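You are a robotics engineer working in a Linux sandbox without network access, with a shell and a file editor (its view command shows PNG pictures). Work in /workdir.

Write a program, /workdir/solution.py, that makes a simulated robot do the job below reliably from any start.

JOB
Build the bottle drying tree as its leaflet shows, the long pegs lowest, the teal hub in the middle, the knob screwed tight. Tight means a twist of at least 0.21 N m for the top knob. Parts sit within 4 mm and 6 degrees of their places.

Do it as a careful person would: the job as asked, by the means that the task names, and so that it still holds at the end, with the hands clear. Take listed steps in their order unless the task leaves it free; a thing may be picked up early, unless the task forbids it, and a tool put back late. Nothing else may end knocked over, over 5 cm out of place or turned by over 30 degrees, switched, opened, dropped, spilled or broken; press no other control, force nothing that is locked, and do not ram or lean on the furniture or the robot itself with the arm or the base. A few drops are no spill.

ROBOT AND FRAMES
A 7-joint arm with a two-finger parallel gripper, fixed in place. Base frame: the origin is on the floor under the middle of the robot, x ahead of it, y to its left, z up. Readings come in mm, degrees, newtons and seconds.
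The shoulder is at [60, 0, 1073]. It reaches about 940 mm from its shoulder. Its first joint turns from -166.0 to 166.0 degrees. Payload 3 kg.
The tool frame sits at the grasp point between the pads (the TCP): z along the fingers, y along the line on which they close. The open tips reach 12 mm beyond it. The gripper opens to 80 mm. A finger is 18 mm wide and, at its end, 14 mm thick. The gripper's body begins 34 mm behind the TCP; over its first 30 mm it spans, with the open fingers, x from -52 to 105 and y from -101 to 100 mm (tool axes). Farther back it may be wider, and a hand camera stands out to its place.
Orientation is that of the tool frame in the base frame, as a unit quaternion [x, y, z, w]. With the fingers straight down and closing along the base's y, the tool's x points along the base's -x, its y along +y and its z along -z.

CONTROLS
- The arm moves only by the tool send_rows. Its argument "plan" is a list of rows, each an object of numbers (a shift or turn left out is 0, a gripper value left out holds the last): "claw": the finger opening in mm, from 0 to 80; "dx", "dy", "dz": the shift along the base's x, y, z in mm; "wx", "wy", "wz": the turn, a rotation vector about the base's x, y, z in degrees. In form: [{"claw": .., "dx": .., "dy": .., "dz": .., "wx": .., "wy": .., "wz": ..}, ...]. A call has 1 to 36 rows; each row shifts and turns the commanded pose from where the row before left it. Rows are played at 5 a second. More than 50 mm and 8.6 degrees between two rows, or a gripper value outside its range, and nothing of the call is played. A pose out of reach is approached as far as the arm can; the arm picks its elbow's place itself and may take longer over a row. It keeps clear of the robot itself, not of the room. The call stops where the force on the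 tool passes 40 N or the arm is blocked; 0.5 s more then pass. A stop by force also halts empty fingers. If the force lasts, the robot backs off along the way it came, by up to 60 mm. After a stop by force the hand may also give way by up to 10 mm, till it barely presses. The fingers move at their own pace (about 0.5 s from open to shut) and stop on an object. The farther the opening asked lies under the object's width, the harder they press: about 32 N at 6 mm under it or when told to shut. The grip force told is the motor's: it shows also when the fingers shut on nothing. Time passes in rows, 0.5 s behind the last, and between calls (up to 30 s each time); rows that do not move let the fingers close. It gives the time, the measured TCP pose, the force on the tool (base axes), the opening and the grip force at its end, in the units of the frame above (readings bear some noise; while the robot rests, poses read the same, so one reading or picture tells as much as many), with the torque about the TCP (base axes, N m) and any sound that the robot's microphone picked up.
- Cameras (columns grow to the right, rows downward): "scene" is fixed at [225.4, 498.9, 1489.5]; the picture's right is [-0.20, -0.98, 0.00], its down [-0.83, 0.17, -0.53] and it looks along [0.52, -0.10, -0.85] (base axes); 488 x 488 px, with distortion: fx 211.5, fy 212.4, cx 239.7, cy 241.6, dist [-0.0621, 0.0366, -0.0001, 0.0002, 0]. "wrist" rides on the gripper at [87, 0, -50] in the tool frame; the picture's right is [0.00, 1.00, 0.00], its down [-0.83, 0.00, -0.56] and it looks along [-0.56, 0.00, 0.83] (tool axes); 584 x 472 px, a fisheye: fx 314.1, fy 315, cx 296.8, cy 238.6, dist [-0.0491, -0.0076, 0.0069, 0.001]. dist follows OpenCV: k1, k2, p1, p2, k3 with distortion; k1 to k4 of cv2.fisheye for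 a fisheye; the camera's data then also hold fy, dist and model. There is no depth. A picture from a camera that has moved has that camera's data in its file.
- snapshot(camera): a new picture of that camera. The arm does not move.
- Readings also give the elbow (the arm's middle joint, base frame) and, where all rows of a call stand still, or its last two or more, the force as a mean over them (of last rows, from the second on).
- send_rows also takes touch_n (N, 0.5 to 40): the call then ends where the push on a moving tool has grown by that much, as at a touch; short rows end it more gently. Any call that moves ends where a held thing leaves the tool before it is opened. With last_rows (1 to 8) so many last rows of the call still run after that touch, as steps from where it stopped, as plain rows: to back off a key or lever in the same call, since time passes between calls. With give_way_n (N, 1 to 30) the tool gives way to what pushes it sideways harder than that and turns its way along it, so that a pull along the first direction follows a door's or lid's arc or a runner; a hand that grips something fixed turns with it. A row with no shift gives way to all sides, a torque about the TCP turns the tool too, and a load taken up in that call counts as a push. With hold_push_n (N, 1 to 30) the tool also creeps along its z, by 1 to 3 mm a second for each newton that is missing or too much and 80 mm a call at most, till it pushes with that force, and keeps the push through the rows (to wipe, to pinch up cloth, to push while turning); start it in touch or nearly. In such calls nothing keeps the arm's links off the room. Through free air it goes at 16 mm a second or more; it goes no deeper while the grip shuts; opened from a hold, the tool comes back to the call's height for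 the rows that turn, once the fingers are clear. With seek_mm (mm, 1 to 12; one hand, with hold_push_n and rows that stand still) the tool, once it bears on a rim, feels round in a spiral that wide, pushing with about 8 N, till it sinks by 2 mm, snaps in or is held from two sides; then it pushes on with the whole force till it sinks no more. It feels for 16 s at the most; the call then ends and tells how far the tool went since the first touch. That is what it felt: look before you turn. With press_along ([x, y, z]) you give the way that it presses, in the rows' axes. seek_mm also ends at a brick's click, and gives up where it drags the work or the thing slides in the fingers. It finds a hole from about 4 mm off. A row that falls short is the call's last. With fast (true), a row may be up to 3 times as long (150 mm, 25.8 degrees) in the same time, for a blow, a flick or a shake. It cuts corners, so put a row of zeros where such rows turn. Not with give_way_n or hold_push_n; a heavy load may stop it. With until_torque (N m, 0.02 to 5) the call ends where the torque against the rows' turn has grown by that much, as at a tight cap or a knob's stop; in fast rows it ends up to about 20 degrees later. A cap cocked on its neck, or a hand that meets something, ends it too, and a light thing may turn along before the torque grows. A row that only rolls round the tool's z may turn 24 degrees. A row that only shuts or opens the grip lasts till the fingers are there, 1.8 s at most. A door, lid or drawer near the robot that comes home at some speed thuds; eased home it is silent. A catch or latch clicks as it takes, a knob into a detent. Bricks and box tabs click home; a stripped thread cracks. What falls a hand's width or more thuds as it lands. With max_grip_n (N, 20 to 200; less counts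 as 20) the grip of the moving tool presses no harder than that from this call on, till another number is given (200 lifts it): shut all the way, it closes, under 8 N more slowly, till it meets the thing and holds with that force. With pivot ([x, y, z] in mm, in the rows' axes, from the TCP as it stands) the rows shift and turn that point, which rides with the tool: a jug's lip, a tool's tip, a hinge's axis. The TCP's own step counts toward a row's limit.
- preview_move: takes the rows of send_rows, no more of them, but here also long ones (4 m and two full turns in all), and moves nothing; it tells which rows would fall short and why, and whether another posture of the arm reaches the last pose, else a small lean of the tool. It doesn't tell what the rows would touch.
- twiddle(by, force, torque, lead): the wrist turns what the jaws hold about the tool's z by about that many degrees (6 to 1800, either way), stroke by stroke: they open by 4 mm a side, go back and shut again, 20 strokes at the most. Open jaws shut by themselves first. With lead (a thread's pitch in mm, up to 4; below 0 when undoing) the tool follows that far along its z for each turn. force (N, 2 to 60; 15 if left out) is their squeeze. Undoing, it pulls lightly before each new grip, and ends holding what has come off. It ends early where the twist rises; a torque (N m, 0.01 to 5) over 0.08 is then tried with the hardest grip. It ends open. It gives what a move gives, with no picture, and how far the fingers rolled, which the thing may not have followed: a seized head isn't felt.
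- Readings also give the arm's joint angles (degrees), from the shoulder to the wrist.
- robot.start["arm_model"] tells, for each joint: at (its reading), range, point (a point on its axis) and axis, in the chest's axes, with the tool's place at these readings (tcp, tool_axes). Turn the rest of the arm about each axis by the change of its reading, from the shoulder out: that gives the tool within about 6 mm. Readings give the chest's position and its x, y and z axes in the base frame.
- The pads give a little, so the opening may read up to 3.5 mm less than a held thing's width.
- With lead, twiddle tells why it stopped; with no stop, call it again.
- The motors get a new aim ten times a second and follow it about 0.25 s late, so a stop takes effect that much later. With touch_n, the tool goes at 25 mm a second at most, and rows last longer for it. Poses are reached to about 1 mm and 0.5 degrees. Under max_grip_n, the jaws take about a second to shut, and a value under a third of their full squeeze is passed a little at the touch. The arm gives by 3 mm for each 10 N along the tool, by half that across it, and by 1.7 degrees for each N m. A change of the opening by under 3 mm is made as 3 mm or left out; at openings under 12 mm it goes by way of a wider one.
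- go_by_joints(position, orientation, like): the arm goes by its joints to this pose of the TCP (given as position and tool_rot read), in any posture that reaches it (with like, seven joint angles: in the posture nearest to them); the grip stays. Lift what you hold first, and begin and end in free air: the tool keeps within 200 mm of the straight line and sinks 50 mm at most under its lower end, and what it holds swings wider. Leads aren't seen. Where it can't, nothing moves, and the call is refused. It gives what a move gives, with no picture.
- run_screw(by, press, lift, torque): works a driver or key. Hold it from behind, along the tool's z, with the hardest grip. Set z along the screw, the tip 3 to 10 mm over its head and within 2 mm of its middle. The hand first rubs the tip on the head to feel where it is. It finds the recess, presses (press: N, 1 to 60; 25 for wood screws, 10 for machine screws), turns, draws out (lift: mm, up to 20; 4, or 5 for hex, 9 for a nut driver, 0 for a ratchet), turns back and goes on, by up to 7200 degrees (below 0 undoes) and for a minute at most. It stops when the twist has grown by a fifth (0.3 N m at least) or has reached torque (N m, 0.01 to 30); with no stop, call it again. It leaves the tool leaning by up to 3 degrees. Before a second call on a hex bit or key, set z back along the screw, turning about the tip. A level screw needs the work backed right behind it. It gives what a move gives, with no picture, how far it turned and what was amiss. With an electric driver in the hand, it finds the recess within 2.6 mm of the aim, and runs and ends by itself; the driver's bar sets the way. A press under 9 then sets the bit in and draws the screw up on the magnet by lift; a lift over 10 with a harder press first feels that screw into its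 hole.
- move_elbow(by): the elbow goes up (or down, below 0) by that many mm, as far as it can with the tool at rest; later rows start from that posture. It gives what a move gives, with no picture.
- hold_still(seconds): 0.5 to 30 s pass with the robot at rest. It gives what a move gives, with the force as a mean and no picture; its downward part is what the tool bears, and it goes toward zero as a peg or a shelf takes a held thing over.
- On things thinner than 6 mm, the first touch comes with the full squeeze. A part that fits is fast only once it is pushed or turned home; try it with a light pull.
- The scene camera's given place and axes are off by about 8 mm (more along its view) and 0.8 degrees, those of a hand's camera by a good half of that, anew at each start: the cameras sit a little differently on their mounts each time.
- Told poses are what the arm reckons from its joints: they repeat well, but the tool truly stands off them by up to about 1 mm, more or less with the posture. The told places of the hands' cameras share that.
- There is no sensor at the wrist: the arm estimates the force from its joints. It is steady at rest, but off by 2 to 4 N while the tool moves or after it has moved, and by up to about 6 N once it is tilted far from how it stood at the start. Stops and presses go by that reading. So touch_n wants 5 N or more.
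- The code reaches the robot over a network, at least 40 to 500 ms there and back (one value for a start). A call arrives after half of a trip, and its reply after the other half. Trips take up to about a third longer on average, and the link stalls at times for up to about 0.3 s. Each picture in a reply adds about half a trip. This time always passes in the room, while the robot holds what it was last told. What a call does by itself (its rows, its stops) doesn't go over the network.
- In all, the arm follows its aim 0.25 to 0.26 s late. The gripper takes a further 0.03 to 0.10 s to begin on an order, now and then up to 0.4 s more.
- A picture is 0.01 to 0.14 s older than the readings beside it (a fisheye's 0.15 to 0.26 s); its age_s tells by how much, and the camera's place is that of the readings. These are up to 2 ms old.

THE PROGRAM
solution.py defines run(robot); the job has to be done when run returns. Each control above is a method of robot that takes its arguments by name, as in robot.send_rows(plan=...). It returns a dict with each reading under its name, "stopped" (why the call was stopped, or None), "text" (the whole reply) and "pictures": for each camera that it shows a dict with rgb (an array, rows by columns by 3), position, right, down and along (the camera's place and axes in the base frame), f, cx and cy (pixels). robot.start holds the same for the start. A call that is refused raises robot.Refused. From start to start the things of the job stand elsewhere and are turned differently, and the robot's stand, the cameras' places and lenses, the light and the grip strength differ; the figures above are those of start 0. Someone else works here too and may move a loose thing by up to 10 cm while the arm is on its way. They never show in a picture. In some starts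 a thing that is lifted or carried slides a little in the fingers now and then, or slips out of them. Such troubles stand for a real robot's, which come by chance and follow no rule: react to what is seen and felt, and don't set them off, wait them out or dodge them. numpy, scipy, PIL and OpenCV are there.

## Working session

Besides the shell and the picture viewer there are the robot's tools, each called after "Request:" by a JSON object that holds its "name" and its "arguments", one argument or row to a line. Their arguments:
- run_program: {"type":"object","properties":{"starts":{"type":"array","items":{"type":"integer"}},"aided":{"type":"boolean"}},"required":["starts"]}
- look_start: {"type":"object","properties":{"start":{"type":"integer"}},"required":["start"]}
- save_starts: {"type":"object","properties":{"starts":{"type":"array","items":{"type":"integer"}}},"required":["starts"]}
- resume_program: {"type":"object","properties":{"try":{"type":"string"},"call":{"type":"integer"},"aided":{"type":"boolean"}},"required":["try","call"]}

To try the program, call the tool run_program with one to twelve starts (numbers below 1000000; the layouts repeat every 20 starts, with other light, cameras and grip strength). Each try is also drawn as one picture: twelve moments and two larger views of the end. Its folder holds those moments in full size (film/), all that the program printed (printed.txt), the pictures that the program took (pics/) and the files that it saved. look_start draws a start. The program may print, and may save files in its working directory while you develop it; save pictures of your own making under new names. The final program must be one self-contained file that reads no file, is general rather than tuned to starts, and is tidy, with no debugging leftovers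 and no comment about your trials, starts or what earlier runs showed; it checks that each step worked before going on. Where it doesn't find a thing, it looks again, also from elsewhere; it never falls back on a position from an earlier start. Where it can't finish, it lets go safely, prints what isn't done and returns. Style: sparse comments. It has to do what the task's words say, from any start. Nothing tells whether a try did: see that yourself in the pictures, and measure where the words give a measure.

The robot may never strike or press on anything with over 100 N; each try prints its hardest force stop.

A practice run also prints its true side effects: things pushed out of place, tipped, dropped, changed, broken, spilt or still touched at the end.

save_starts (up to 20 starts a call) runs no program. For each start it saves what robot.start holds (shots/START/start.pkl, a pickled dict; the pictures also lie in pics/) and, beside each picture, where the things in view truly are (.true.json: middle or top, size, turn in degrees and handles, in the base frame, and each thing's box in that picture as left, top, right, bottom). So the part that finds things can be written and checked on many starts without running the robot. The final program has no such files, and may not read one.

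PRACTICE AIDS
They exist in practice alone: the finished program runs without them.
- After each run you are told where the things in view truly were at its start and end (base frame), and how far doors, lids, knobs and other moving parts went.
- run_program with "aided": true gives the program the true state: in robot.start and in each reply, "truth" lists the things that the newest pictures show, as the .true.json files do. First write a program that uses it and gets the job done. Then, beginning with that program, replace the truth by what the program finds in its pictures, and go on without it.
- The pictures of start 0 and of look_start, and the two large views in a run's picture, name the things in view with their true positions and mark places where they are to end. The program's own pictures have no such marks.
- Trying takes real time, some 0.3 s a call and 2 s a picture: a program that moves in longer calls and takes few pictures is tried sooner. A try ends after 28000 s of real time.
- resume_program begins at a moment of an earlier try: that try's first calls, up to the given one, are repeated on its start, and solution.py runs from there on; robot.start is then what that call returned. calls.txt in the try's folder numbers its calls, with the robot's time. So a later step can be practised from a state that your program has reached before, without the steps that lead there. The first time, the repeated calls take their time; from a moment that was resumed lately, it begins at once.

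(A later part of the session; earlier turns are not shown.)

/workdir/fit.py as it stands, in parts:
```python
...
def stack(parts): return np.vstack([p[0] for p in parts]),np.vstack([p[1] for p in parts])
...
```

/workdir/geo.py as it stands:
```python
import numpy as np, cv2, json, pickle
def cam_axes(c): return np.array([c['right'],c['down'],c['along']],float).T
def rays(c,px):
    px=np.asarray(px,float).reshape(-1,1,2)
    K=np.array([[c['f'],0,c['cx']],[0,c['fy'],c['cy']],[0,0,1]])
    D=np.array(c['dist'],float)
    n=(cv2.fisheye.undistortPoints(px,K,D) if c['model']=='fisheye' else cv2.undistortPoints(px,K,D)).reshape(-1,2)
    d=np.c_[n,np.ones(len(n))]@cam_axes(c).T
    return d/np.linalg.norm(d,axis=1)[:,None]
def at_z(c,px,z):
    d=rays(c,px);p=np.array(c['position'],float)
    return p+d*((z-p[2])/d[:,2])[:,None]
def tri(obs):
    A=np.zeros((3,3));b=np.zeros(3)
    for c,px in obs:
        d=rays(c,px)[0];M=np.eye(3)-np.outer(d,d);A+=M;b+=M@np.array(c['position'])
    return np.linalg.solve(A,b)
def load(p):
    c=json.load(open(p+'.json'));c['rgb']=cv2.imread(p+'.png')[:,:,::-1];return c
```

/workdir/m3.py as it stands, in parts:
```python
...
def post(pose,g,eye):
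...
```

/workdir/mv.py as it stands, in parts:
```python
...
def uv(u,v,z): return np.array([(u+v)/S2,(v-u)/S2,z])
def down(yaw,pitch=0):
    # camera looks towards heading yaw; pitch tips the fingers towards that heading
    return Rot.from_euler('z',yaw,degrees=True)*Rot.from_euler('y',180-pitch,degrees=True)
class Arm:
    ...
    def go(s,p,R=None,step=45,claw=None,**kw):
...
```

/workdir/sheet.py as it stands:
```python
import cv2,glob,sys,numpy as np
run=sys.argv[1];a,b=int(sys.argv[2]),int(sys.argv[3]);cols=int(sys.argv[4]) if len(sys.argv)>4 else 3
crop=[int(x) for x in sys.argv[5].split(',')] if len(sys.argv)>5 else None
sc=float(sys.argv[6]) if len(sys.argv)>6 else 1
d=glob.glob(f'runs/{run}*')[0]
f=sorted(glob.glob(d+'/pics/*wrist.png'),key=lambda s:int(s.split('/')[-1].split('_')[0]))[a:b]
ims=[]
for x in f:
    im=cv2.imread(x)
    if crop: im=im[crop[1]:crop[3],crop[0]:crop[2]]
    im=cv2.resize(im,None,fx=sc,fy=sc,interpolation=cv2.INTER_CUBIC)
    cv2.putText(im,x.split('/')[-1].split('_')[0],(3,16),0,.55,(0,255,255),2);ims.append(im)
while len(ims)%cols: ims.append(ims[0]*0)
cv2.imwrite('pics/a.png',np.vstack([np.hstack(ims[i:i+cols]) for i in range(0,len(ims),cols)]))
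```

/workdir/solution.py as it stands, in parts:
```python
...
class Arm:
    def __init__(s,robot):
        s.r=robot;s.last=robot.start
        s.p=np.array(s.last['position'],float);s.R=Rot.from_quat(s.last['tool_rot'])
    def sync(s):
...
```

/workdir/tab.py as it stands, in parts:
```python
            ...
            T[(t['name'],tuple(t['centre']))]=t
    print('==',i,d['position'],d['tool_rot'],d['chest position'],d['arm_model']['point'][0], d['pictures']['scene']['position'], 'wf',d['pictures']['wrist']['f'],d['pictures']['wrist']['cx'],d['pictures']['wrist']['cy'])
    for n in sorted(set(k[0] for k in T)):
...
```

View /workdir/pics/a.png

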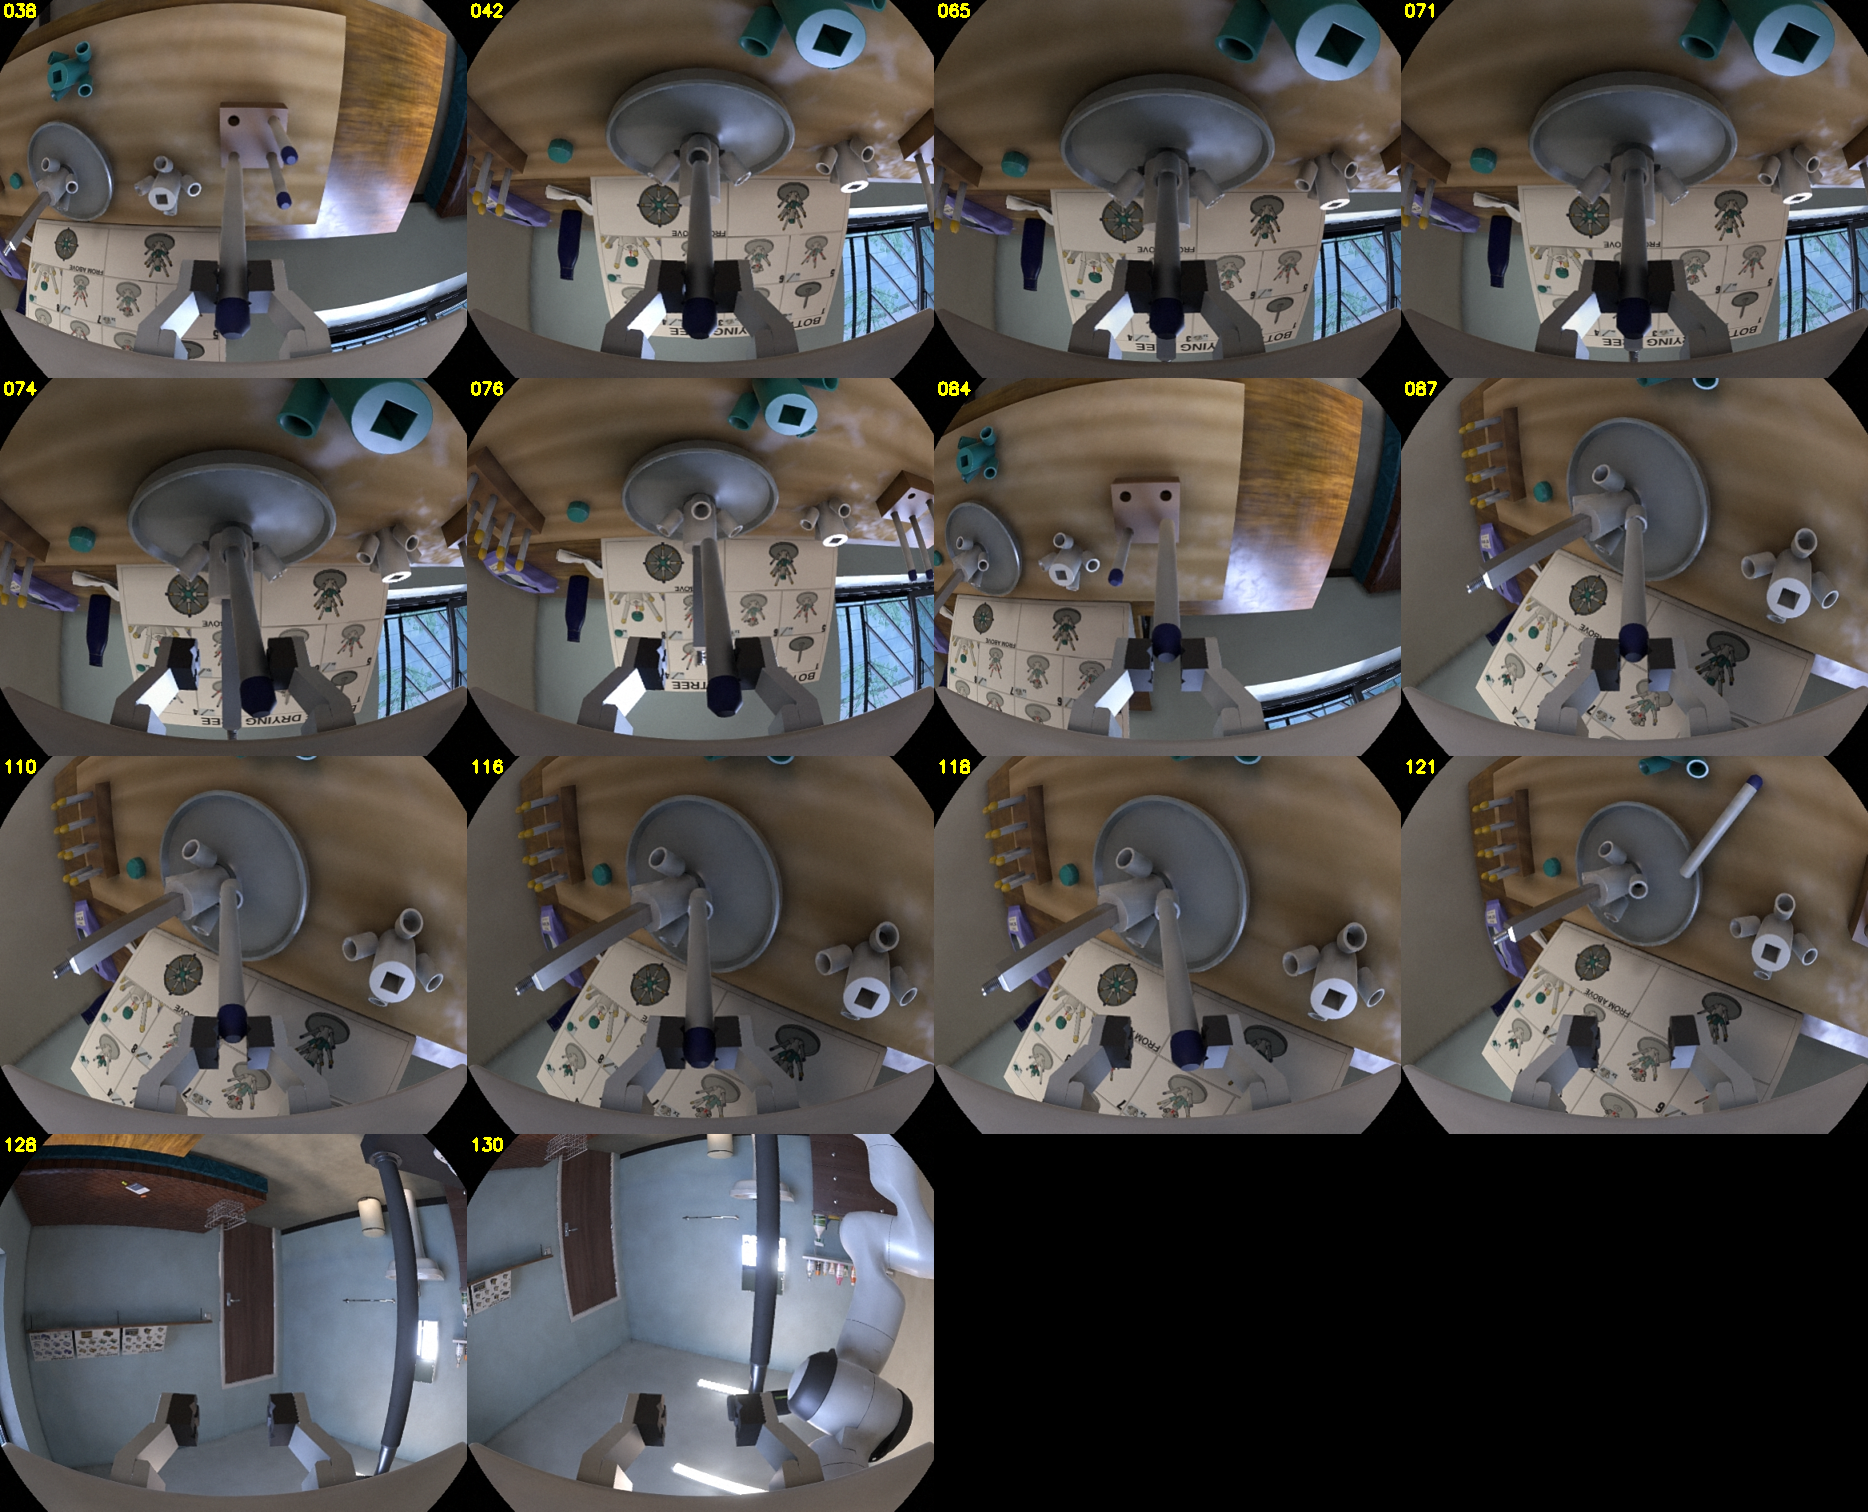

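```bash
cd /workdir
cat mv.py > solution.py; cat >> solution.py <<'E'
def run(robot):
    a=Arm(robot)
    a.go([250,450,1100],down(100));a.go([260,480,1130],down(175,90));robot.snapshot(camera='wrist')
    a.go([260,480,1130],down(175,110));robot.snapshot(camera='wrist')
    a.go([260,480,1130],down(140,100));robot.snapshot(camera='wrist')
    a.go([250,450,1100],down(100))
    a.go(uv(-100,500,1020),down(45))
    g=np.r_[219,537,762.]+[-.3,-1,0]
    a.go(g+[0,0,160],down(45),claw=30)
    def t(z,dx,pitch):
        a.go(g+[0,0,z]+down(45).apply([dx,0,0]),down(45,pitch),step=10)
        r=robot.send_rows(plan=[{'claw':0}]);print('T',z,dx,pitch,round(r['position'][2]-762,1),r['finger_gap'],r['ft_force'])
        a.last=robot.send_rows(plan=[{'claw':30}])
    for z in range(132,95,-3): t(z,0,0)
    for dx in (-10,-8,-6,-4,-2,2,4,6,8,10): t(98,dx,0)
    for z in range(126,84,-4): t(z,0,40)
E
```

```text
(no output)
```

Request:
{"name": "run_program", "arguments": {
  "starts": [3]
}}

```text
start 3: the program ran to its end; ended at 120 s after 112 calls; force stops 0; side effects: none; picture: runs/010_start3/film.png
truly, at the start (base frame, mm): long peg middle [187.0, 569.0, 824.0], turned -45.0 degrees; long peg middle [219.0, 537.0, 824.0], turned -45.0 degrees; long peg middle [219.0, 601.0, 824.0], turned -45.0 degrees; long peg middle [251.0, 569.0, 824.0], turned -45.0 degrees; peg hub middle [346.0, 537.0, 788.0], turned -45.0 degrees; short peg middle [548.0, 138.0, 807.0], turned -45.0 degrees; short peg middle [580.0, 106.0, 807.0], turned -45.0 degrees; short peg middle [580.0, 170.0, 807.0], turned -45.0 degrees; short peg middle [612.0, 138.0, 807.0], turned -45.0 degrees; peg hub middle [306.0, 333.0, 788.0], turned -138.0 degrees; short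 peg middle [612.0, 202.0, 807.0], turned -45.0 degrees; short peg middle [643.0, 170.0, 807.0], turned -45.0 degrees; short peg middle [643.0, 233.0, 807.0], turned -45.0 degrees; short peg middle [675.0, 202.0, 807.0], turned -45.0 degrees; peg hub middle [244.0, 421.0, 788.0], turned -45.0 degrees; top knob middle [576.0, 293.0, 773.0], turned -45.0 degrees
truly, at the end (base frame, mm): long peg middle [188.0, 569.0, 824.0], turned -43.0 degrees; long peg middle [219.0, 538.0, 825.0], turned -45.0 degrees; long peg middle [219.0, 601.0, 824.0], turned -45.0 degrees; long peg middle [251.0, 569.0, 824.0], turned -45.0 degrees; peg hub middle [346.0, 537.0, 788.0], turned -45.0 degrees; short peg middle [548.0, 138.0, 807.0], turned -45.0 degrees; short peg middle [580.0, 106.0, 807.0], turned -45.0 degrees; short peg middle [580.0, 170.0, 807.0], turned -45.0 degrees; short peg middle [612.0, 138.0, 807.0], turned -45.0 degrees; short peg middle [612.0, 202.0, 807.0], turned -45.0 degrees; short peg middle [643.0, 170.0, 807.0], turned -45.0 degrees; short peg middle [643.0, 233.0, 807.0], turned -45.0 degrees; short peg middle [675.0, 202.0, 807.0], turned -45.0 degrees; peg hub middle [244.0, 421.0, 788.0], turned -45.0 degrees; top knob middle [576.0, 293.0, 773.0], turned -45.0 degrees; drip dish middle [456.0, 400.0, 857.0], turned -45.0 degrees
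 -0.4, -0.3]
go [217.3 534.6 860. ] -> [217.5, 534.6, 860.2] [49.9, 22.2, 23.1, 125.6, -15.0, 34.7, 38.7] [-0.7, 1.5, -1.6] 71.5
T 98 2 0 98.4 12.0 [0.2, 1.9, -0.1]
go [215.9 533.2 860. ] -> [216.4, 533.5, 860.8] [50.0, 21.9, 23.2, 125.9, -14.9, 34.5, 39.1] [-0.6, -0.8, 1.0] 74.4
T 98 4 0 98.8 12.0 [-0.3, -0.7, 2.0]
go [214.5 531.8 860. ] -> [214.0, 531.9, 859.5] [50.1, 21.7, 23.2, 126.4, -14.9, 34.1, 39.3] [0.7, 1.9, 1.7] 77.3
T 98 6 0 97.5 11.5 [-0.4, 0.8, 1.9]
go [213.  530.3 860. ] -> [212.6, 529.9, 859.5] [50.0, 21.4, 23.3, 126.9, -14.9, 33.9, 39.4] [0.1, 1.4, -0.7] 80.0
T 98 8 0 97.7 10.9 [-0.2, 0.7, 0.4]
go [211.6 528.9 860. ] -> [211.8, 528.6, 859.9] [50.0, 21.3, 23.3, 127.2, -14.8, 33.8, 39.3] [-0.8, 0.8, -1.1] 83.0
T 98 10 0 97.9 10.6 [-0.8, 1.0, -1.0]
go [218.7 536.  888. ] -> [219.0, 536.4, 888.3] [-5.3, 71.9, 83.3, 137.9, -124.2, 73.6, 98.3] [0.3, -0.8, -0.3] 88.7
T 126 0 40 126.3 11.8 [-0.4, -1.1, 1.2]
go [218.7 536.  884. ] -> [218.5, 536.4, 884.0] [-5.0, 71.9, 82.6, 137.8, -124.8, 73.4, 98.6] [-0.4, -0.8, -0.4] 91.7
T 122 0 40 122.0 11.8 [-0.4, -1.0, -0.1]
go [218.7 536.  880. ] -> [219.6, 535.7, 880.4] [-5.0, 72.0, 82.1, 137.8, -125.3, 73.1, 98.8] [-1.5, -0.3, 1.4] 94.6
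T 118 0 40 118.6 11.8 [-0.7, -0.2, 2.0]
go [218.7 536.  876. ] -> [218.5, 535.5, 875.9] [-4.6, 71.8, 81.4, 137.8, -126.1, 72.9, 98.9] [-2.6, -0.6, 1.7] 97.5
T 114 0 40 114.1 12.6 [-2.6, -0.5, 1.7]
go [218.7 536.  872. ] -> [218.5, 536.7, 871.3] [-4.3, 72.2, 80.9, 137.4, -126.2, 72.9, 99.5] [-1.0, -1.3, 1.3] 100.2
T 110 0 40 109.3 13.2 [-0.9, -1.6, 1.4]
go [218.7 536.  868. ] -> [218.6, 535.6, 868.2] [-4.2, 72.2, 80.5, 137.5, -126.6, 72.7, 99.8] [0.0, -0.8, 1.4] 103.2
T 106 0 40 106.2 13.2 [0.0, -0.6, 1.3]
go [218.7 536.  864. ] -> [219.0, 536.4, 863.9] [-3.9, 72.4, 79.8, 137.2, -127.2, 72.5, 100.0] [-2.4, 0.1, 1.4] 106.1
T 102 0 40 101.9 12.0 [-1.4, -0.6, 1.1]
go [218.7 536.  860. ] -> [218.1, 536.2, 860.1] [-3.6, 72.5, 79.3, 137.1, -127.6, 72.5, 100.4] [-3.0, 0.4, 1.5] 109.0
T 98 0 40 98.2 11.8 [-2.9, 0.2, 1.7]
go [218.7 536.  856. ] -> [219.0, 536.1, 856.2] [-3.4, 72.6, 78.8, 137.0, -128.1, 72.2, 100.5] [-2.8, -0.3, 1.6] 111.9
T 94 0 40 93.3 12.0 [-2.7, -0.4, 2.5]
go [218.7 536.  852. ] -> [219.2, 536.0, 852.5] [-3.2, 72.7, 78.3, 136.8, -128.5, 72.1, 100.8] [-0.5, 0.5, 1.4] 115.0
T 90 0 40 90.8 12.0 [-2.1, -0.7, 3.1]
go [218.7 536.  848. ] -> [219.3, 536.0, 847.7] [-3.1, 73.3, 77.7, 136.7, -129.4, 72.2, 100.8] [-1.4, -0.5, 2.6] 117.9
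T 86 0 40 85.9 12.0 [-0.3, -0.7, 2.4]
```

```bash
cd /workdir; grep "^T\|STOP" runs/010*/printed.txt | cut -d' ' -f2-6 | tr '\n' ';'; python3 sheet.py 010 1 4 3 0,0,584,472 0.8
```

```text
132 0 0 132.0 11.5;129 0 0 129.5 11.5;126 0 0 126.1 11.8;123 0 0 123.2 11.8;120 0 0 120.0 12.0;117 0 0 116.9 11.8;114 0 0 113.8 13.2;111 0 0 111.4 13.2;108 0 0 108.0 13.2;105 0 0 104.6 12.0;102 0 0 102.2 12.0;99 0 0 99.1 12.0;96 0 0 96.0 12.0;98 -10 0 97.5 10.4;98 -8 0 98.6 11.2;98 -6 0 97.6 11.8;98 -4 0 97.5 12.0;98 -2 0 98.5 12.0;98 2 0 98.4 12.0;98 4 0 98.8 12.0;98 6 0 97.5 11.5;98 8 0 97.7 10.9;98 10 0 97.9 10.6;126 0 40 126.3 11.8;122 0 40 122.0 11.8;118 0 40 118.6 11.8;114 0 40 114.1 12.6;110 0 40 109.3 13.2;106 0 40 106.2 13.2;102 0 40 101.9 12.0;98 0 40 98.2 11.8;94 0 40 93.3 12.0;90 0 40 90.8 12.0;86 0 40 85.9 12.0;
```

View /workdir/pics/a.png

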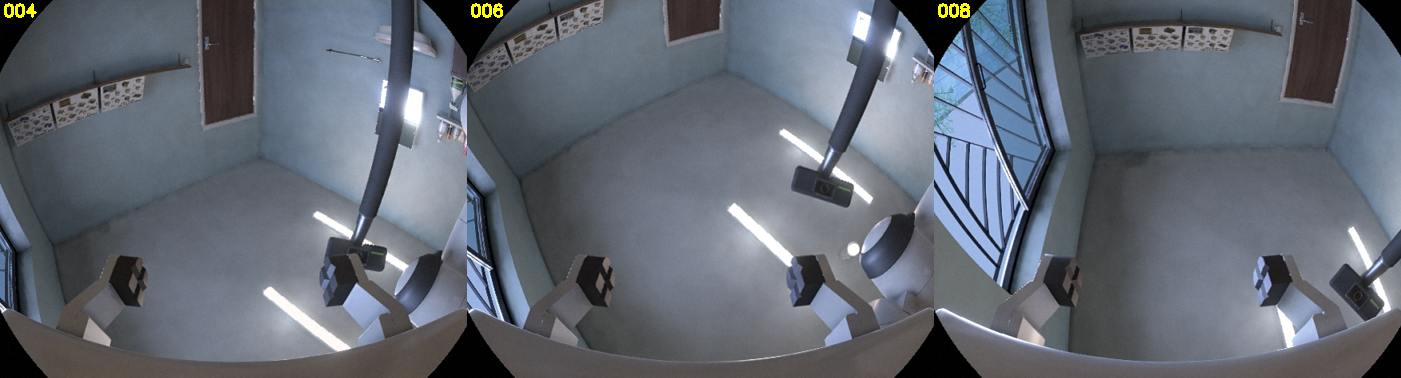

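```bash
cd /workdir
python3 - <<'E'
from geo import *
np.set_printoptions(suppress=True,precision=0,linewidth=150)
UV=lambda p:np.array([(p[0]-p[1])/2**.5,(p[0]+p[1])/2**.5,p[2]])
L=[]
for i in range(20):
    c=load(f'shots/{i}/pics/000_scene');p=at_z(c,[(c['cx'],c['cy'])],762)[0]
    T=json.load(open(f'shots/{i}/pics/000_scene.true.json'))['things'];d=np.mean([t['centre'] for t in T if t['name']=='long peg'],0)+[237,-169,0]
    L.append(np.r_[UV(d)[:2],UV(p-d)[:2]])
print(np.array(L).T)
A=[load(f'runs/003_start3/pics/{n}_wrist') for n in ('002','004','007','009')]
f=lambda x,y,k:(583-(x-934*(k%2))/1.6,471-(y-755*(k//2))/1.6)
D=UV([456,400,762])
print('TL',UV(tri([(A[1],f(1035,312,1)),(A[2],f(190,1042,2))]))-D,'TR',UV(tri([(A[1],f(1754,309,1)),(A[3],f(1671,1042,3))]))-D)
print('BL',UV(tri([(A[0],f(248,482,0)),(A[1],f(1160,637,1))]))-D,'BR',UV(tri([(A[0],f(679,482,0)),(A[1],f(1632,635,1))]))-D)
print('board',[UV(at_z(A[0],[f(*q,0)],762)[0])-D for q in [(129,478),(841,471)]], 'bottle top',UV(tri([(A[0],f(794,218,0)),(A[3],f(1755,1098,3))]))-D)
v=load('runs/004_start3/pics/069_wrist');g=lambda x,y:(130+x/1.4,60+(y-1428)/1.4)
print('rack foot',[UV(at_z(v,[g(*q)],762)[0])-UV([219,569,762]) for q in [(163,1512),(291,1512)]]);
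for z in (784,787,790,792):print(z,[UV(at_z(v,[g(*q)],z)[0])-UV([219,569,762]) for q in [(157,1537),(294,1537)]])
# gripper
from scipy.spatial.transform import Rotation as Rot
S=[load(f'runs/005_start3/pics/{n:03d}_scene') for n in (2,4,6,8,10,12,14,16)]
Q=[[-0.676,0.737,0.001,-0.001],[-0.341,0.94,0,-0.001],[0.045,0.999,-0.002,0],[0.423,0.906,0.003,0.003],[-0.679,0.734,-0.001,0.002],[-0.622,0.682,0.259,0.284],[-0.478,0.522,0.477,0.52],[0.643,-0.3,-0.638,-0.299]]
def tt(obs):
    O=[]
    for k,x,y in obs:
        R=Rot.from_quat(Q[k]).as_matrix();c=dict(S[k]);c['position']=R.T@(np.array(c['position'])-[300,480,1120])
        for a in ('right','down','along'):c[a]=R.T@np.array(c[a])
        O.append((c,(100+(x-480*(k%4))/1.6,20+(y-480*(k//4))/1.6)))
    return tri(O)
print('cube',tt([(0,362,257),(1,822,312),(2,1198,340),(3,1575,306)]),'strut root',tt([(1,749,235),(2,1199,238),(3,1648,232)]))
print('box',tt([(0,183,258),(5,741,725),(6,1274,765),(7,1726,735)]),'tcp',tt([(1,713,324),(2,1194,322),(3,1676,322)]))
E
```

```text
[[  39. -110.  -60.   40.   39. -110. -110.  -61.   39.  -10.   89.   90.  -11.  -60.  -11.  -61.  -11.   39.  -61.  -10.]
 [ 755.  706.  655.  605.  655.  605.  755.  556.  706.  606.  706.  756.  705.  655.  606.  755.  705.  706.  706.  555.]
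 [ 144.   33.  -29.   41.  -13.   23.  130.  -12. -108. -115.  144.   41. -190.   20.    6.  172.  187.  129.  168.   57.]
 [   7. -301. -269.  138.   -9. -196. -239.  -26.    1.   63. -147.  -66.   -8. -151. -162. -255. -167.  -76.  -10. -183.]]
TL [-243.  264.  253.] TR [173. 268. 251.]
BL [-243.  117.   -7.] BR [178. 118. -12.]
board [array([-388.,  105.,    0.]), array([401., 103.,   0.])] bottle top [356. 364. 138.]
rack foot [array([ 41., -40.,   0.]), array([-34., -39.,   0.])]
784 [array([ 42., -37.,  22.]), array([-33., -36.,  22.])]
787 [array([ 41., -39.,  25.]), array([-33., -39.,  25.])]
790 [array([ 41., -42.,  28.]), array([-32., -41.,  28.])]
792 [array([ 40., -43.,  30.]), array([-32., -42.,  30.])]
cube [ 99.  -4. -65.] strut root [ 30.  -6. -93.]
box [-37.   6. -68.] tcp [-2. -4. 10.]
```

```bash
mkdir -p /workdir/src; cd /workdir
cat > src/a_base.py <<'E'
"""Builds the bottle drying tree: hubs onto the post, pegs into their sockets, the knob screwed tight.

Lengths are mm and angles degrees. Poses are 4 x 4 matrices; a part's origin is the middle of its foot
and its z runs along its axis.
"""
import cv2
import numpy as np
from scipy.spatial.transform import Rotation

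X, Y, Z = np.eye(3)

BENCH = 762.0
HUB_RADIUS, HUB_HEIGHT, BORE = 18.0, 52.0, 7.5
SOCKET_LEAN, SOCKET_DEPTH, SOCKET_OUTER, SOCKET_INNER = 35.0, 24.0, 9.5, 7.3
SOCKET_MOUTH = np.array([39.25, 0.0, 31.0])
PEG_RADIUS, CAP_RADIUS, CAP_LENGTH = 6.0, 6.5, 14.0
KNOB_RADIUS, KNOB_HEIGHT, THREAD_LEAD = 15.0, 22.0, 1.25
DISH_RADIUS, DISH_HEIGHT, COLLAR, POST, POST_HEIGHT, STUD_TOP = 90.0, 20.0, 22.0, 7.0, 173.0, 190.0
RACK_HEIGHT = 25.0
LENGTH = {"white": HUB_HEIGHT, "teal": HUB_HEIGHT, "long": 125.0, "short": 90.0, "knob": KNOB_HEIGHT, "dish": STUD_TOP}
HUBS, PEGS = ("white", "teal"), ("long", "short")


class Trouble(Exception):
    """A step did not work out."""


# ---------------------------------------------------------------- geometry

def unit(v):
    v = np.asarray(v, float)
    return v / (np.linalg.norm(v, axis=-1, keepdims=True) + 1e-12)


def norm(v):
    return np.linalg.norm(v, axis=-1)


def turn(vector):
    return Rotation.from_rotvec(np.radians(vector)).as_matrix()


def turn_of(matrix):
    return np.degrees(Rotation.from_matrix(matrix).as_rotvec())


def pose(rot=np.eye(3), at=(0, 0, 0)):
    rot, at = np.asarray(rot, float), np.asarray(at, float)
    out = np.zeros(np.broadcast_shapes(rot.shape[:-2], at.shape[:-1]) + (4, 4))
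    out[..., :3, :3], out[..., :3, 3], out[..., 3, 3] = rot, at, 1
    return out


def inverse(t):
    rot = np.swapaxes(t[..., :3, :3], -1, -2)
    return pose(rot, -(rot @ t[..., :3, 3:])[..., 0])


def carry(t, points):
    return points @ np.swapaxes(t[..., :3, :3], -1, -2) + t[..., None, :3, 3]


def shifted(t, by):
    return pose(t[..., :3, :3], t[..., :3, 3] + by)


def spin(angle):
    return pose(turn(np.multiply.outer(angle, Z)))


def angle_between(a, b):
    return np.degrees(np.arccos(np.clip(np.sum(unit(a) * unit(b), -1), -1, 1)))


def heading(v):
    return np.degrees(np.arctan2(v[..., 1], v[..., 0]))


def along(axis, at=(0, 0, 0)):
    axis = unit(axis)
    side = unit(np.cross(Y if abs(axis[1]) < 0.9 else X, axis))
    return pose(np.column_stack([side, np.cross(axis, side), axis]), at)


def fingers_down(yaw, pitch=0.0):
    """The tool's axes with its camera facing the heading yaw and the fingers tipped that way by pitch."""
    return turn(np.multiply.outer(yaw, Z)) @ turn(np.multiply.outer(180 - np.asarray(pitch, float), Y))


def between(a, b, shares):
    shares = np.asarray(shares, float)[:, None]
    rot = turn(shares * turn_of(b[:3, :3] @ a[:3, :3].T)) @ a[:3, :3]
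    return pose(rot, a[:3, 3] + shares * (b[:3, 3] - a[:3, 3]))


def apart(a, b):
    return norm(a[:3, 3] - b[:3, 3]), norm(turn_of(a[:3, :3] @ b[:3, :3].T))


class Kinematics:
    """Joint angles for tool poses, with the elbow kept high."""

    def __init__(self, start):
        model = start["arm_model"]
        chest = pose(np.array(start["chest axes"]).T, start["chest position"])
        self.zero = np.array(model["at"])
        self.low, self.high = np.array(model["range"]).T
        self.points = carry(chest, np.array(model["point"]))
        self.axes = unit(np.array(model["axis"]) @ chest[:3, :3].T)
        self.tool = pose(Rotation.from_quat(start["tool_rot"]).as_matrix(), start["position"])
        self.shoulder = self.points[0]

    def forward(self, q):
        t, points, axes = pose(at=np.zeros((len(q), 3))), [], []
        for i, (point, axis) in enumerate(zip(self.points, self.axes)):
            points.append(carry(t, point[None])[:, 0])
            axes.append(t[:, :3, :3] @ axis)
            rot = turn(np.outer(q[:, i] - self.zero[i], axis))
            t = t @ pose(rot, point - rot @ point)
        return t @ self.tool, np.stack(points, 1), np.stack(axes, 1)

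    def seed(self, tools):
        wrist = tools[:, :3, 3] - 207 * tools[:, :3, 2] - self.shoulder
        q = np.tile([0.0, 10, 0, 115, 0, 55, 0], (len(tools), 1))
        q[:, 0] = heading(wrist)
        facing = self.forward(q)[0]
        relative = Rotation.from_matrix(np.swapaxes(facing[:, :3, :3], 1, 2) @ tools[:, :3, :3]).as_quat()
        roll = np.degrees(2 * np.arctan2(relative[:, 2], relative[:, 3]))
        middle = (self.low[6] + self.high[6]) / 2
        q[:, 6] = (roll - middle + 180) % 360 - 180 + middle
        return q

    def solve(self, tools, q=None, rounds=22):
        """Joint angles, and how many degrees they keep from a limit or an awkward posture (< 0: no good)."""
        q = self.seed(tools) if q is None else np.array(q, float)
        free = [0, 1, 3, 4, 5, 6]
        for _ in range(rounds):
            now, points, axes = self.forward(q)
            miss = np.c_[tools[:, :3, 3] - now[:, :3, 3],
                         np.radians(turn_of(tools[:, :3, :3] @ np.swapaxes(now[:, :3, :3], 1, 2))) * 300]
            jac = np.concatenate([np.cross(axes, now[:, None, :3, 3] - points), axes * 300], 2)[:, free]
            step = np.linalg.solve(jac @ np.swapaxes(jac, 1, 2) + 150 * np.eye(6), jac @ miss[..., None])[..., 0]
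            step = np.degrees(step)
            q[:, free] += step / np.maximum(1, abs(step).max(1, keepdims=True) / 20)
        spare = np.minimum(q - self.low, self.high - q).min(1)
        spare = np.min([spare - 8, q[:, 3] - 42, q[:, 5] - 16, 115 - abs(q[:, 4])], axis=0)
        return q, np.where(norm(miss) < 3, spare, -90.0)
E
cat src/a_base.py > solution.py; cat >> solution.py <<'E'
import pickle,time
def run(robot):
    K=Kinematics(robot.start);LOG=[]
    CAM=pose(Rotation.from_euler('ZXY',[90,-34.2,0],degrees=True).as_matrix(),[86.3,0,-51.1])
    def look(t,dist,yaw,pitch):
        R=fingers_down(yaw,pitch);T=pose(R,t-R@CAM[:3,2]*dist-R@CAM[:3,3]);t0=time.time()
        q,sp=K.solve(T[None])
        r=robot.go_by_joints(position=T[:3,3].tolist(),orientation=Rotation.from_matrix(R).as_quat().tolist(),like=q[0].tolist())
        r2=robot.send_rows(plan=[{'dx':0}]*2)
        s=robot.snapshot(camera='wrist');LOG.append(({k:v for k,v in r2.items() if k!='pictures'},s['pictures']['wrist'],s['truth']))
        if len(LOG)<3:print(q[0].round(),sp.round(),r['joint angles'],(r['position']-T[:3,3]).round(1),(r2['position']-T[:3,3]).round(1),r['time_s'],r2['time_s'],round(time.time()-t0,1))
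        return s['truth']
    c=robot.start['pictures']['scene'];p=c['position']+c['along']*(762-c['position'][2])/c['along'][2]
    d=unit((p-K.shoulder)*[1,1,0]);t=K.shoulder*[1,1,0]+d*600+762*Z
    T=look(t,400,heading(d),0)
    T=[t for t in robot.snapshot(camera='scene')['truth']+T if t['name']=='long peg'];T={tuple(t['centre']) for t in T}
    D=np.mean(list(T),0)*[1,1,0]+[237,-169,762];v=unit([1,1,0]);u=unit([1,-1,0])
    for s in (-210,0,210): look(D-70*v+s*u,360,45,-10)
    for yaw,pitch,z,dist in [(45,-25,190,150),(-15,0,150,170),(105,0,150,170),(45,18,110,220),(150,0,150,170)]: look(D+z*Z,dist,yaw,pitch)
    pickle.dump((robot.start,LOG),open('log.pkl','wb'))
E
python3 -c "
exec(open('src/a_base.py').read())
import pickle,time
K=Kinematics(pickle.load(open('shots/0/start.pkl','rb')))
T=pose(fingers_down(np.array([45,135,0,45.]),np.array([0,0,0,-34.])),[[459.6,459.6,1130],[249.8,415.2,881.1],[235.8,421,881.1],[275.2,452.2,850.1]])
t=time.time();print(K.solve(T)[0].round(),K.solve(T)[1]);print(time.time()-t);t=time.time();K.solve(np.repeat(T,100,0));print(time.time()-t)
"
```

```text
[[ 49.   9.   0.  99.  -0.  73.   4.]
 [ 65.   5.   0. 146.   0.  30. -70.]
 [ 67.   5.   0. 146.  -0.  30.  67.]
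 [ 61.  29.   0. 111.   9.  73.  11.]] [56.59212972 13.50353241 13.51638322 55.48868896]
0.013931512832641602
0.03440213203430176
```

Request:
{"name": "run_program", "arguments": {
  "starts": [0,1],
  "aided": true
}}

```text
start 0: the program crashed; ended at 14 s after 14 calls; force stops 0; side effects: none; picture: runs/011_start0/film.png
truly, at the start (base frame, mm): long peg middle [293.0, 675.0, 824.0], turned -45.0 degrees; long peg middle [325.0, 644.0, 824.0], turned -45.0 degrees; long peg middle [325.0, 707.0, 824.0], turned -45.0 degrees; long peg middle [357.0, 675.0, 824.0], turned -45.0 degrees; peg hub middle [452.0, 644.0, 788.0], turned -45.0 degrees; short peg middle [654.0, 244.0, 807.0], turned -45.0 degrees; short peg middle [686.0, 212.0, 807.0], turned -45.0 degrees; short peg middle [686.0, 276.0, 807.0], turned -45.0 degrees; short peg middle [718.0, 244.0, 807.0], turned -45.0 degrees; peg hub middle [413.0, 423.0, 788.0], turned -26.0 degrees; short peg middle [718.0, 308.0, 807.0], turned -45.0 degrees; short peg middle [749.0, 276.0, 807.0], turned -45.0 degrees; short peg middle [749.0, 340.0, 807.0], turned -45.0 degrees; short peg middle [781.0, 308.0, 807.0], turned -45.0 degrees; peg hub middle [350.0, 527.0, 788.0], turned -45.0 degrees; top knob middle [686.0, 413.0, 773.0], turned -54.0 degrees
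truly, at the end (base frame, mm): long peg middle [293.0, 675.0, 824.0], turned -45.0 degrees; long peg middle [325.0, 644.0, 824.0], turned -45.0 degrees; long peg middle [325.0, 707.0, 824.0], turned -45.0 degrees; long peg middle [357.0, 675.0, 824.0], turned -45.0 degrees; peg hub middle [452.0, 644.0, 788.0], turned -45.0 degrees; short peg middle [654.0, 244.0, 807.0], turned -45.0 degrees; short peg middle [686.0, 212.0, 807.0], turned -45.0 degrees; short peg middle [686.0, 276.0, 807.0], turned -45.0 degrees; short peg middle [718.0, 244.0, 807.0], turned -45.0 degrees; peg hub middle [413.0, 423.0, 788.0], turned -26.0 degrees; short peg middle [718.0, 308.0, 807.0], turned -45.0 degrees; short peg middle [749.0, 276.0, 807.0], turned -45.0 degrees; short peg middle [749.0, 340.0, 807.0], turned -45.0 degrees; short peg middle [781.0, 308.0, 807.0], turned -45.0 degrees; peg hub middle [350.0, 527.0, 788.0], turned -45.0 degrees; top knob middle [686.0, 413.0, 773.0], turned -54.0 degrees
[ 34. -13.   0. 137.  -0.  55.   0.] [29.] [34.8, -12.6, -0.9, 137.3, 0.0, 55.3, -0.2] [0.5 0.2 0.2] [0.3 0.2 0.4] 1.6 2.6 2.7
[64. 18.  0. 99.  3. 72. 18.] [56.] [63.2, 18.4, 1.5, 99.1, 2.9, 71.8, 18.6] [-0.3  0.8 -0.2] [-0.2  0.8 -0.2] 5.0 6.0 2.5
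Traceback (most recent call last):
  File "solution.py", line 166, in run
    for yaw,pitch,z,dist in [(45,-25,190,150),(-15,0,150,170),(105,0,150,170),(45,18,110,220),(150,0,150,170)]: look(D+z*Z,dist,yaw,pitch)
                                                                                                                ~~~~^^^^^^^^^^^^^^^^^^^^^^
  File "solution.py", line 155, in look
    r=robot.go_by_joints(position=T[:3,3].tolist(),orientation=Rotation.from_matrix(R).as_quat().tolist(),like=q[0].tolist())
Refused: it found no way there; nothing moved

start 1: the program crashed; ended at 17 s after 14 calls; force stops 0; side effects: none; picture: runs/011_start1/film.png
truly, at the start (base frame, mm): long peg middle [152.0, 746.0, 824.0], turned -45.0 degrees; long peg middle [184.0, 714.0, 824.0], turned -45.0 degrees; long peg middle [184.0, 778.0, 824.0], turned -45.0 degrees; long peg middle [216.0, 746.0, 824.0], turned -45.0 degrees; peg hub middle [311.0, 714.0, 788.0], turned -45.0 degrees; short peg middle [513.0, 315.0, 807.0], turned -45.0 degrees; short peg middle [544.0, 283.0, 807.0], turned -45.0 degrees; short peg middle [544.0, 346.0, 807.0], turned -45.0 degrees; short peg middle [576.0, 315.0, 807.0], turned -45.0 degrees; peg hub middle [446.0, 349.0, 788.0], turned -60.0 degrees; short peg middle [576.0, 378.0, 807.0], turned -45.0 degrees; short peg middle [608.0, 346.0, 807.0], turned -45.0 degrees; short peg middle [608.0, 410.0, 807.0], turned -45.0 degrees; short peg middle [640.0, 378.0, 807.0], turned -45.0 degrees; peg hub middle [209.0, 598.0, 788.0], turned -45.0 degrees; top knob middle [544.0, 515.0, 773.0], turned 165.0 degrees
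truly, at the end (base frame, mm): long peg middle [152.0, 746.0, 824.0], turned -45.0 degrees; long peg middle [184.0, 714.0, 824.0], turned -45.0 degrees; long peg middle [184.0, 778.0, 824.0], turned -45.0 degrees; long peg middle [216.0, 746.0, 824.0], turned -45.0 degrees; peg hub middle [311.0, 714.0, 788.0], turned -45.0 degrees; short peg middle [513.0, 315.0, 807.0], turned -45.0 degrees; short peg middle [544.0, 283.0, 807.0], turned -45.0 degrees; short peg middle [544.0, 346.0, 807.0], turned -45.0 degrees; short peg middle [576.0, 315.0, 807.0], turned -45.0 degrees; peg hub middle [446.0, 349.0, 788.0], turned -60.0 degrees; short peg middle [576.0, 378.0, 807.0], turned -45.0 degrees; short peg middle [608.0, 346.0, 807.0], turned -45.0 degrees; short peg middle [608.0, 410.0, 807.0], turned -45.0 degrees; short peg middle [640.0, 378.0, 807.0], turned -45.0 degrees; peg hub middle [209.0, 598.0, 788.0], turned -45.0 degrees; top knob middle [544.0, 515.0, 773.0], turned 165.0 degrees
[ 63. -13.   0. 137.   0.  55.  -0.] [29.] [61.1, -12.6, 2.1, 137.3, 0.6, 55.5, -0.4] [ 0.1  0.2 -0.3] [-0.   0.3 -0.1] 2.5 3.8 3.3
[78. 22.  0. 93.  6. 73. 31.] [51.] [74.9, 22.4, 3.9, 93.4, 4.1, 72.6, 31.9] [ 0.2  0.1 -0.1] [0.2 0.2 0.1] 6.7 7.9 3.0
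Traceback (most recent call last):
  File "solution.py", line 166, in run
    for yaw,pitch,z,dist in [(45,-25,190,150),(-15,0,150,170),(105,0,150,170),(45,18,110,220),(150,0,150,170)]: look(D+z*Z,dist,yaw,pitch)
                                                                                                                ~~~~^^^^^^^^^^^^^^^^^^^^^^
  File "solution.py", line 155, in look
    r=robot.go_by_joints(position=T[:3,3].tolist(),orientation=Rotation.from_matrix(R).as_quat().tolist(),like=q[0].tolist())
Refused: it found no way there; nothing moved
```

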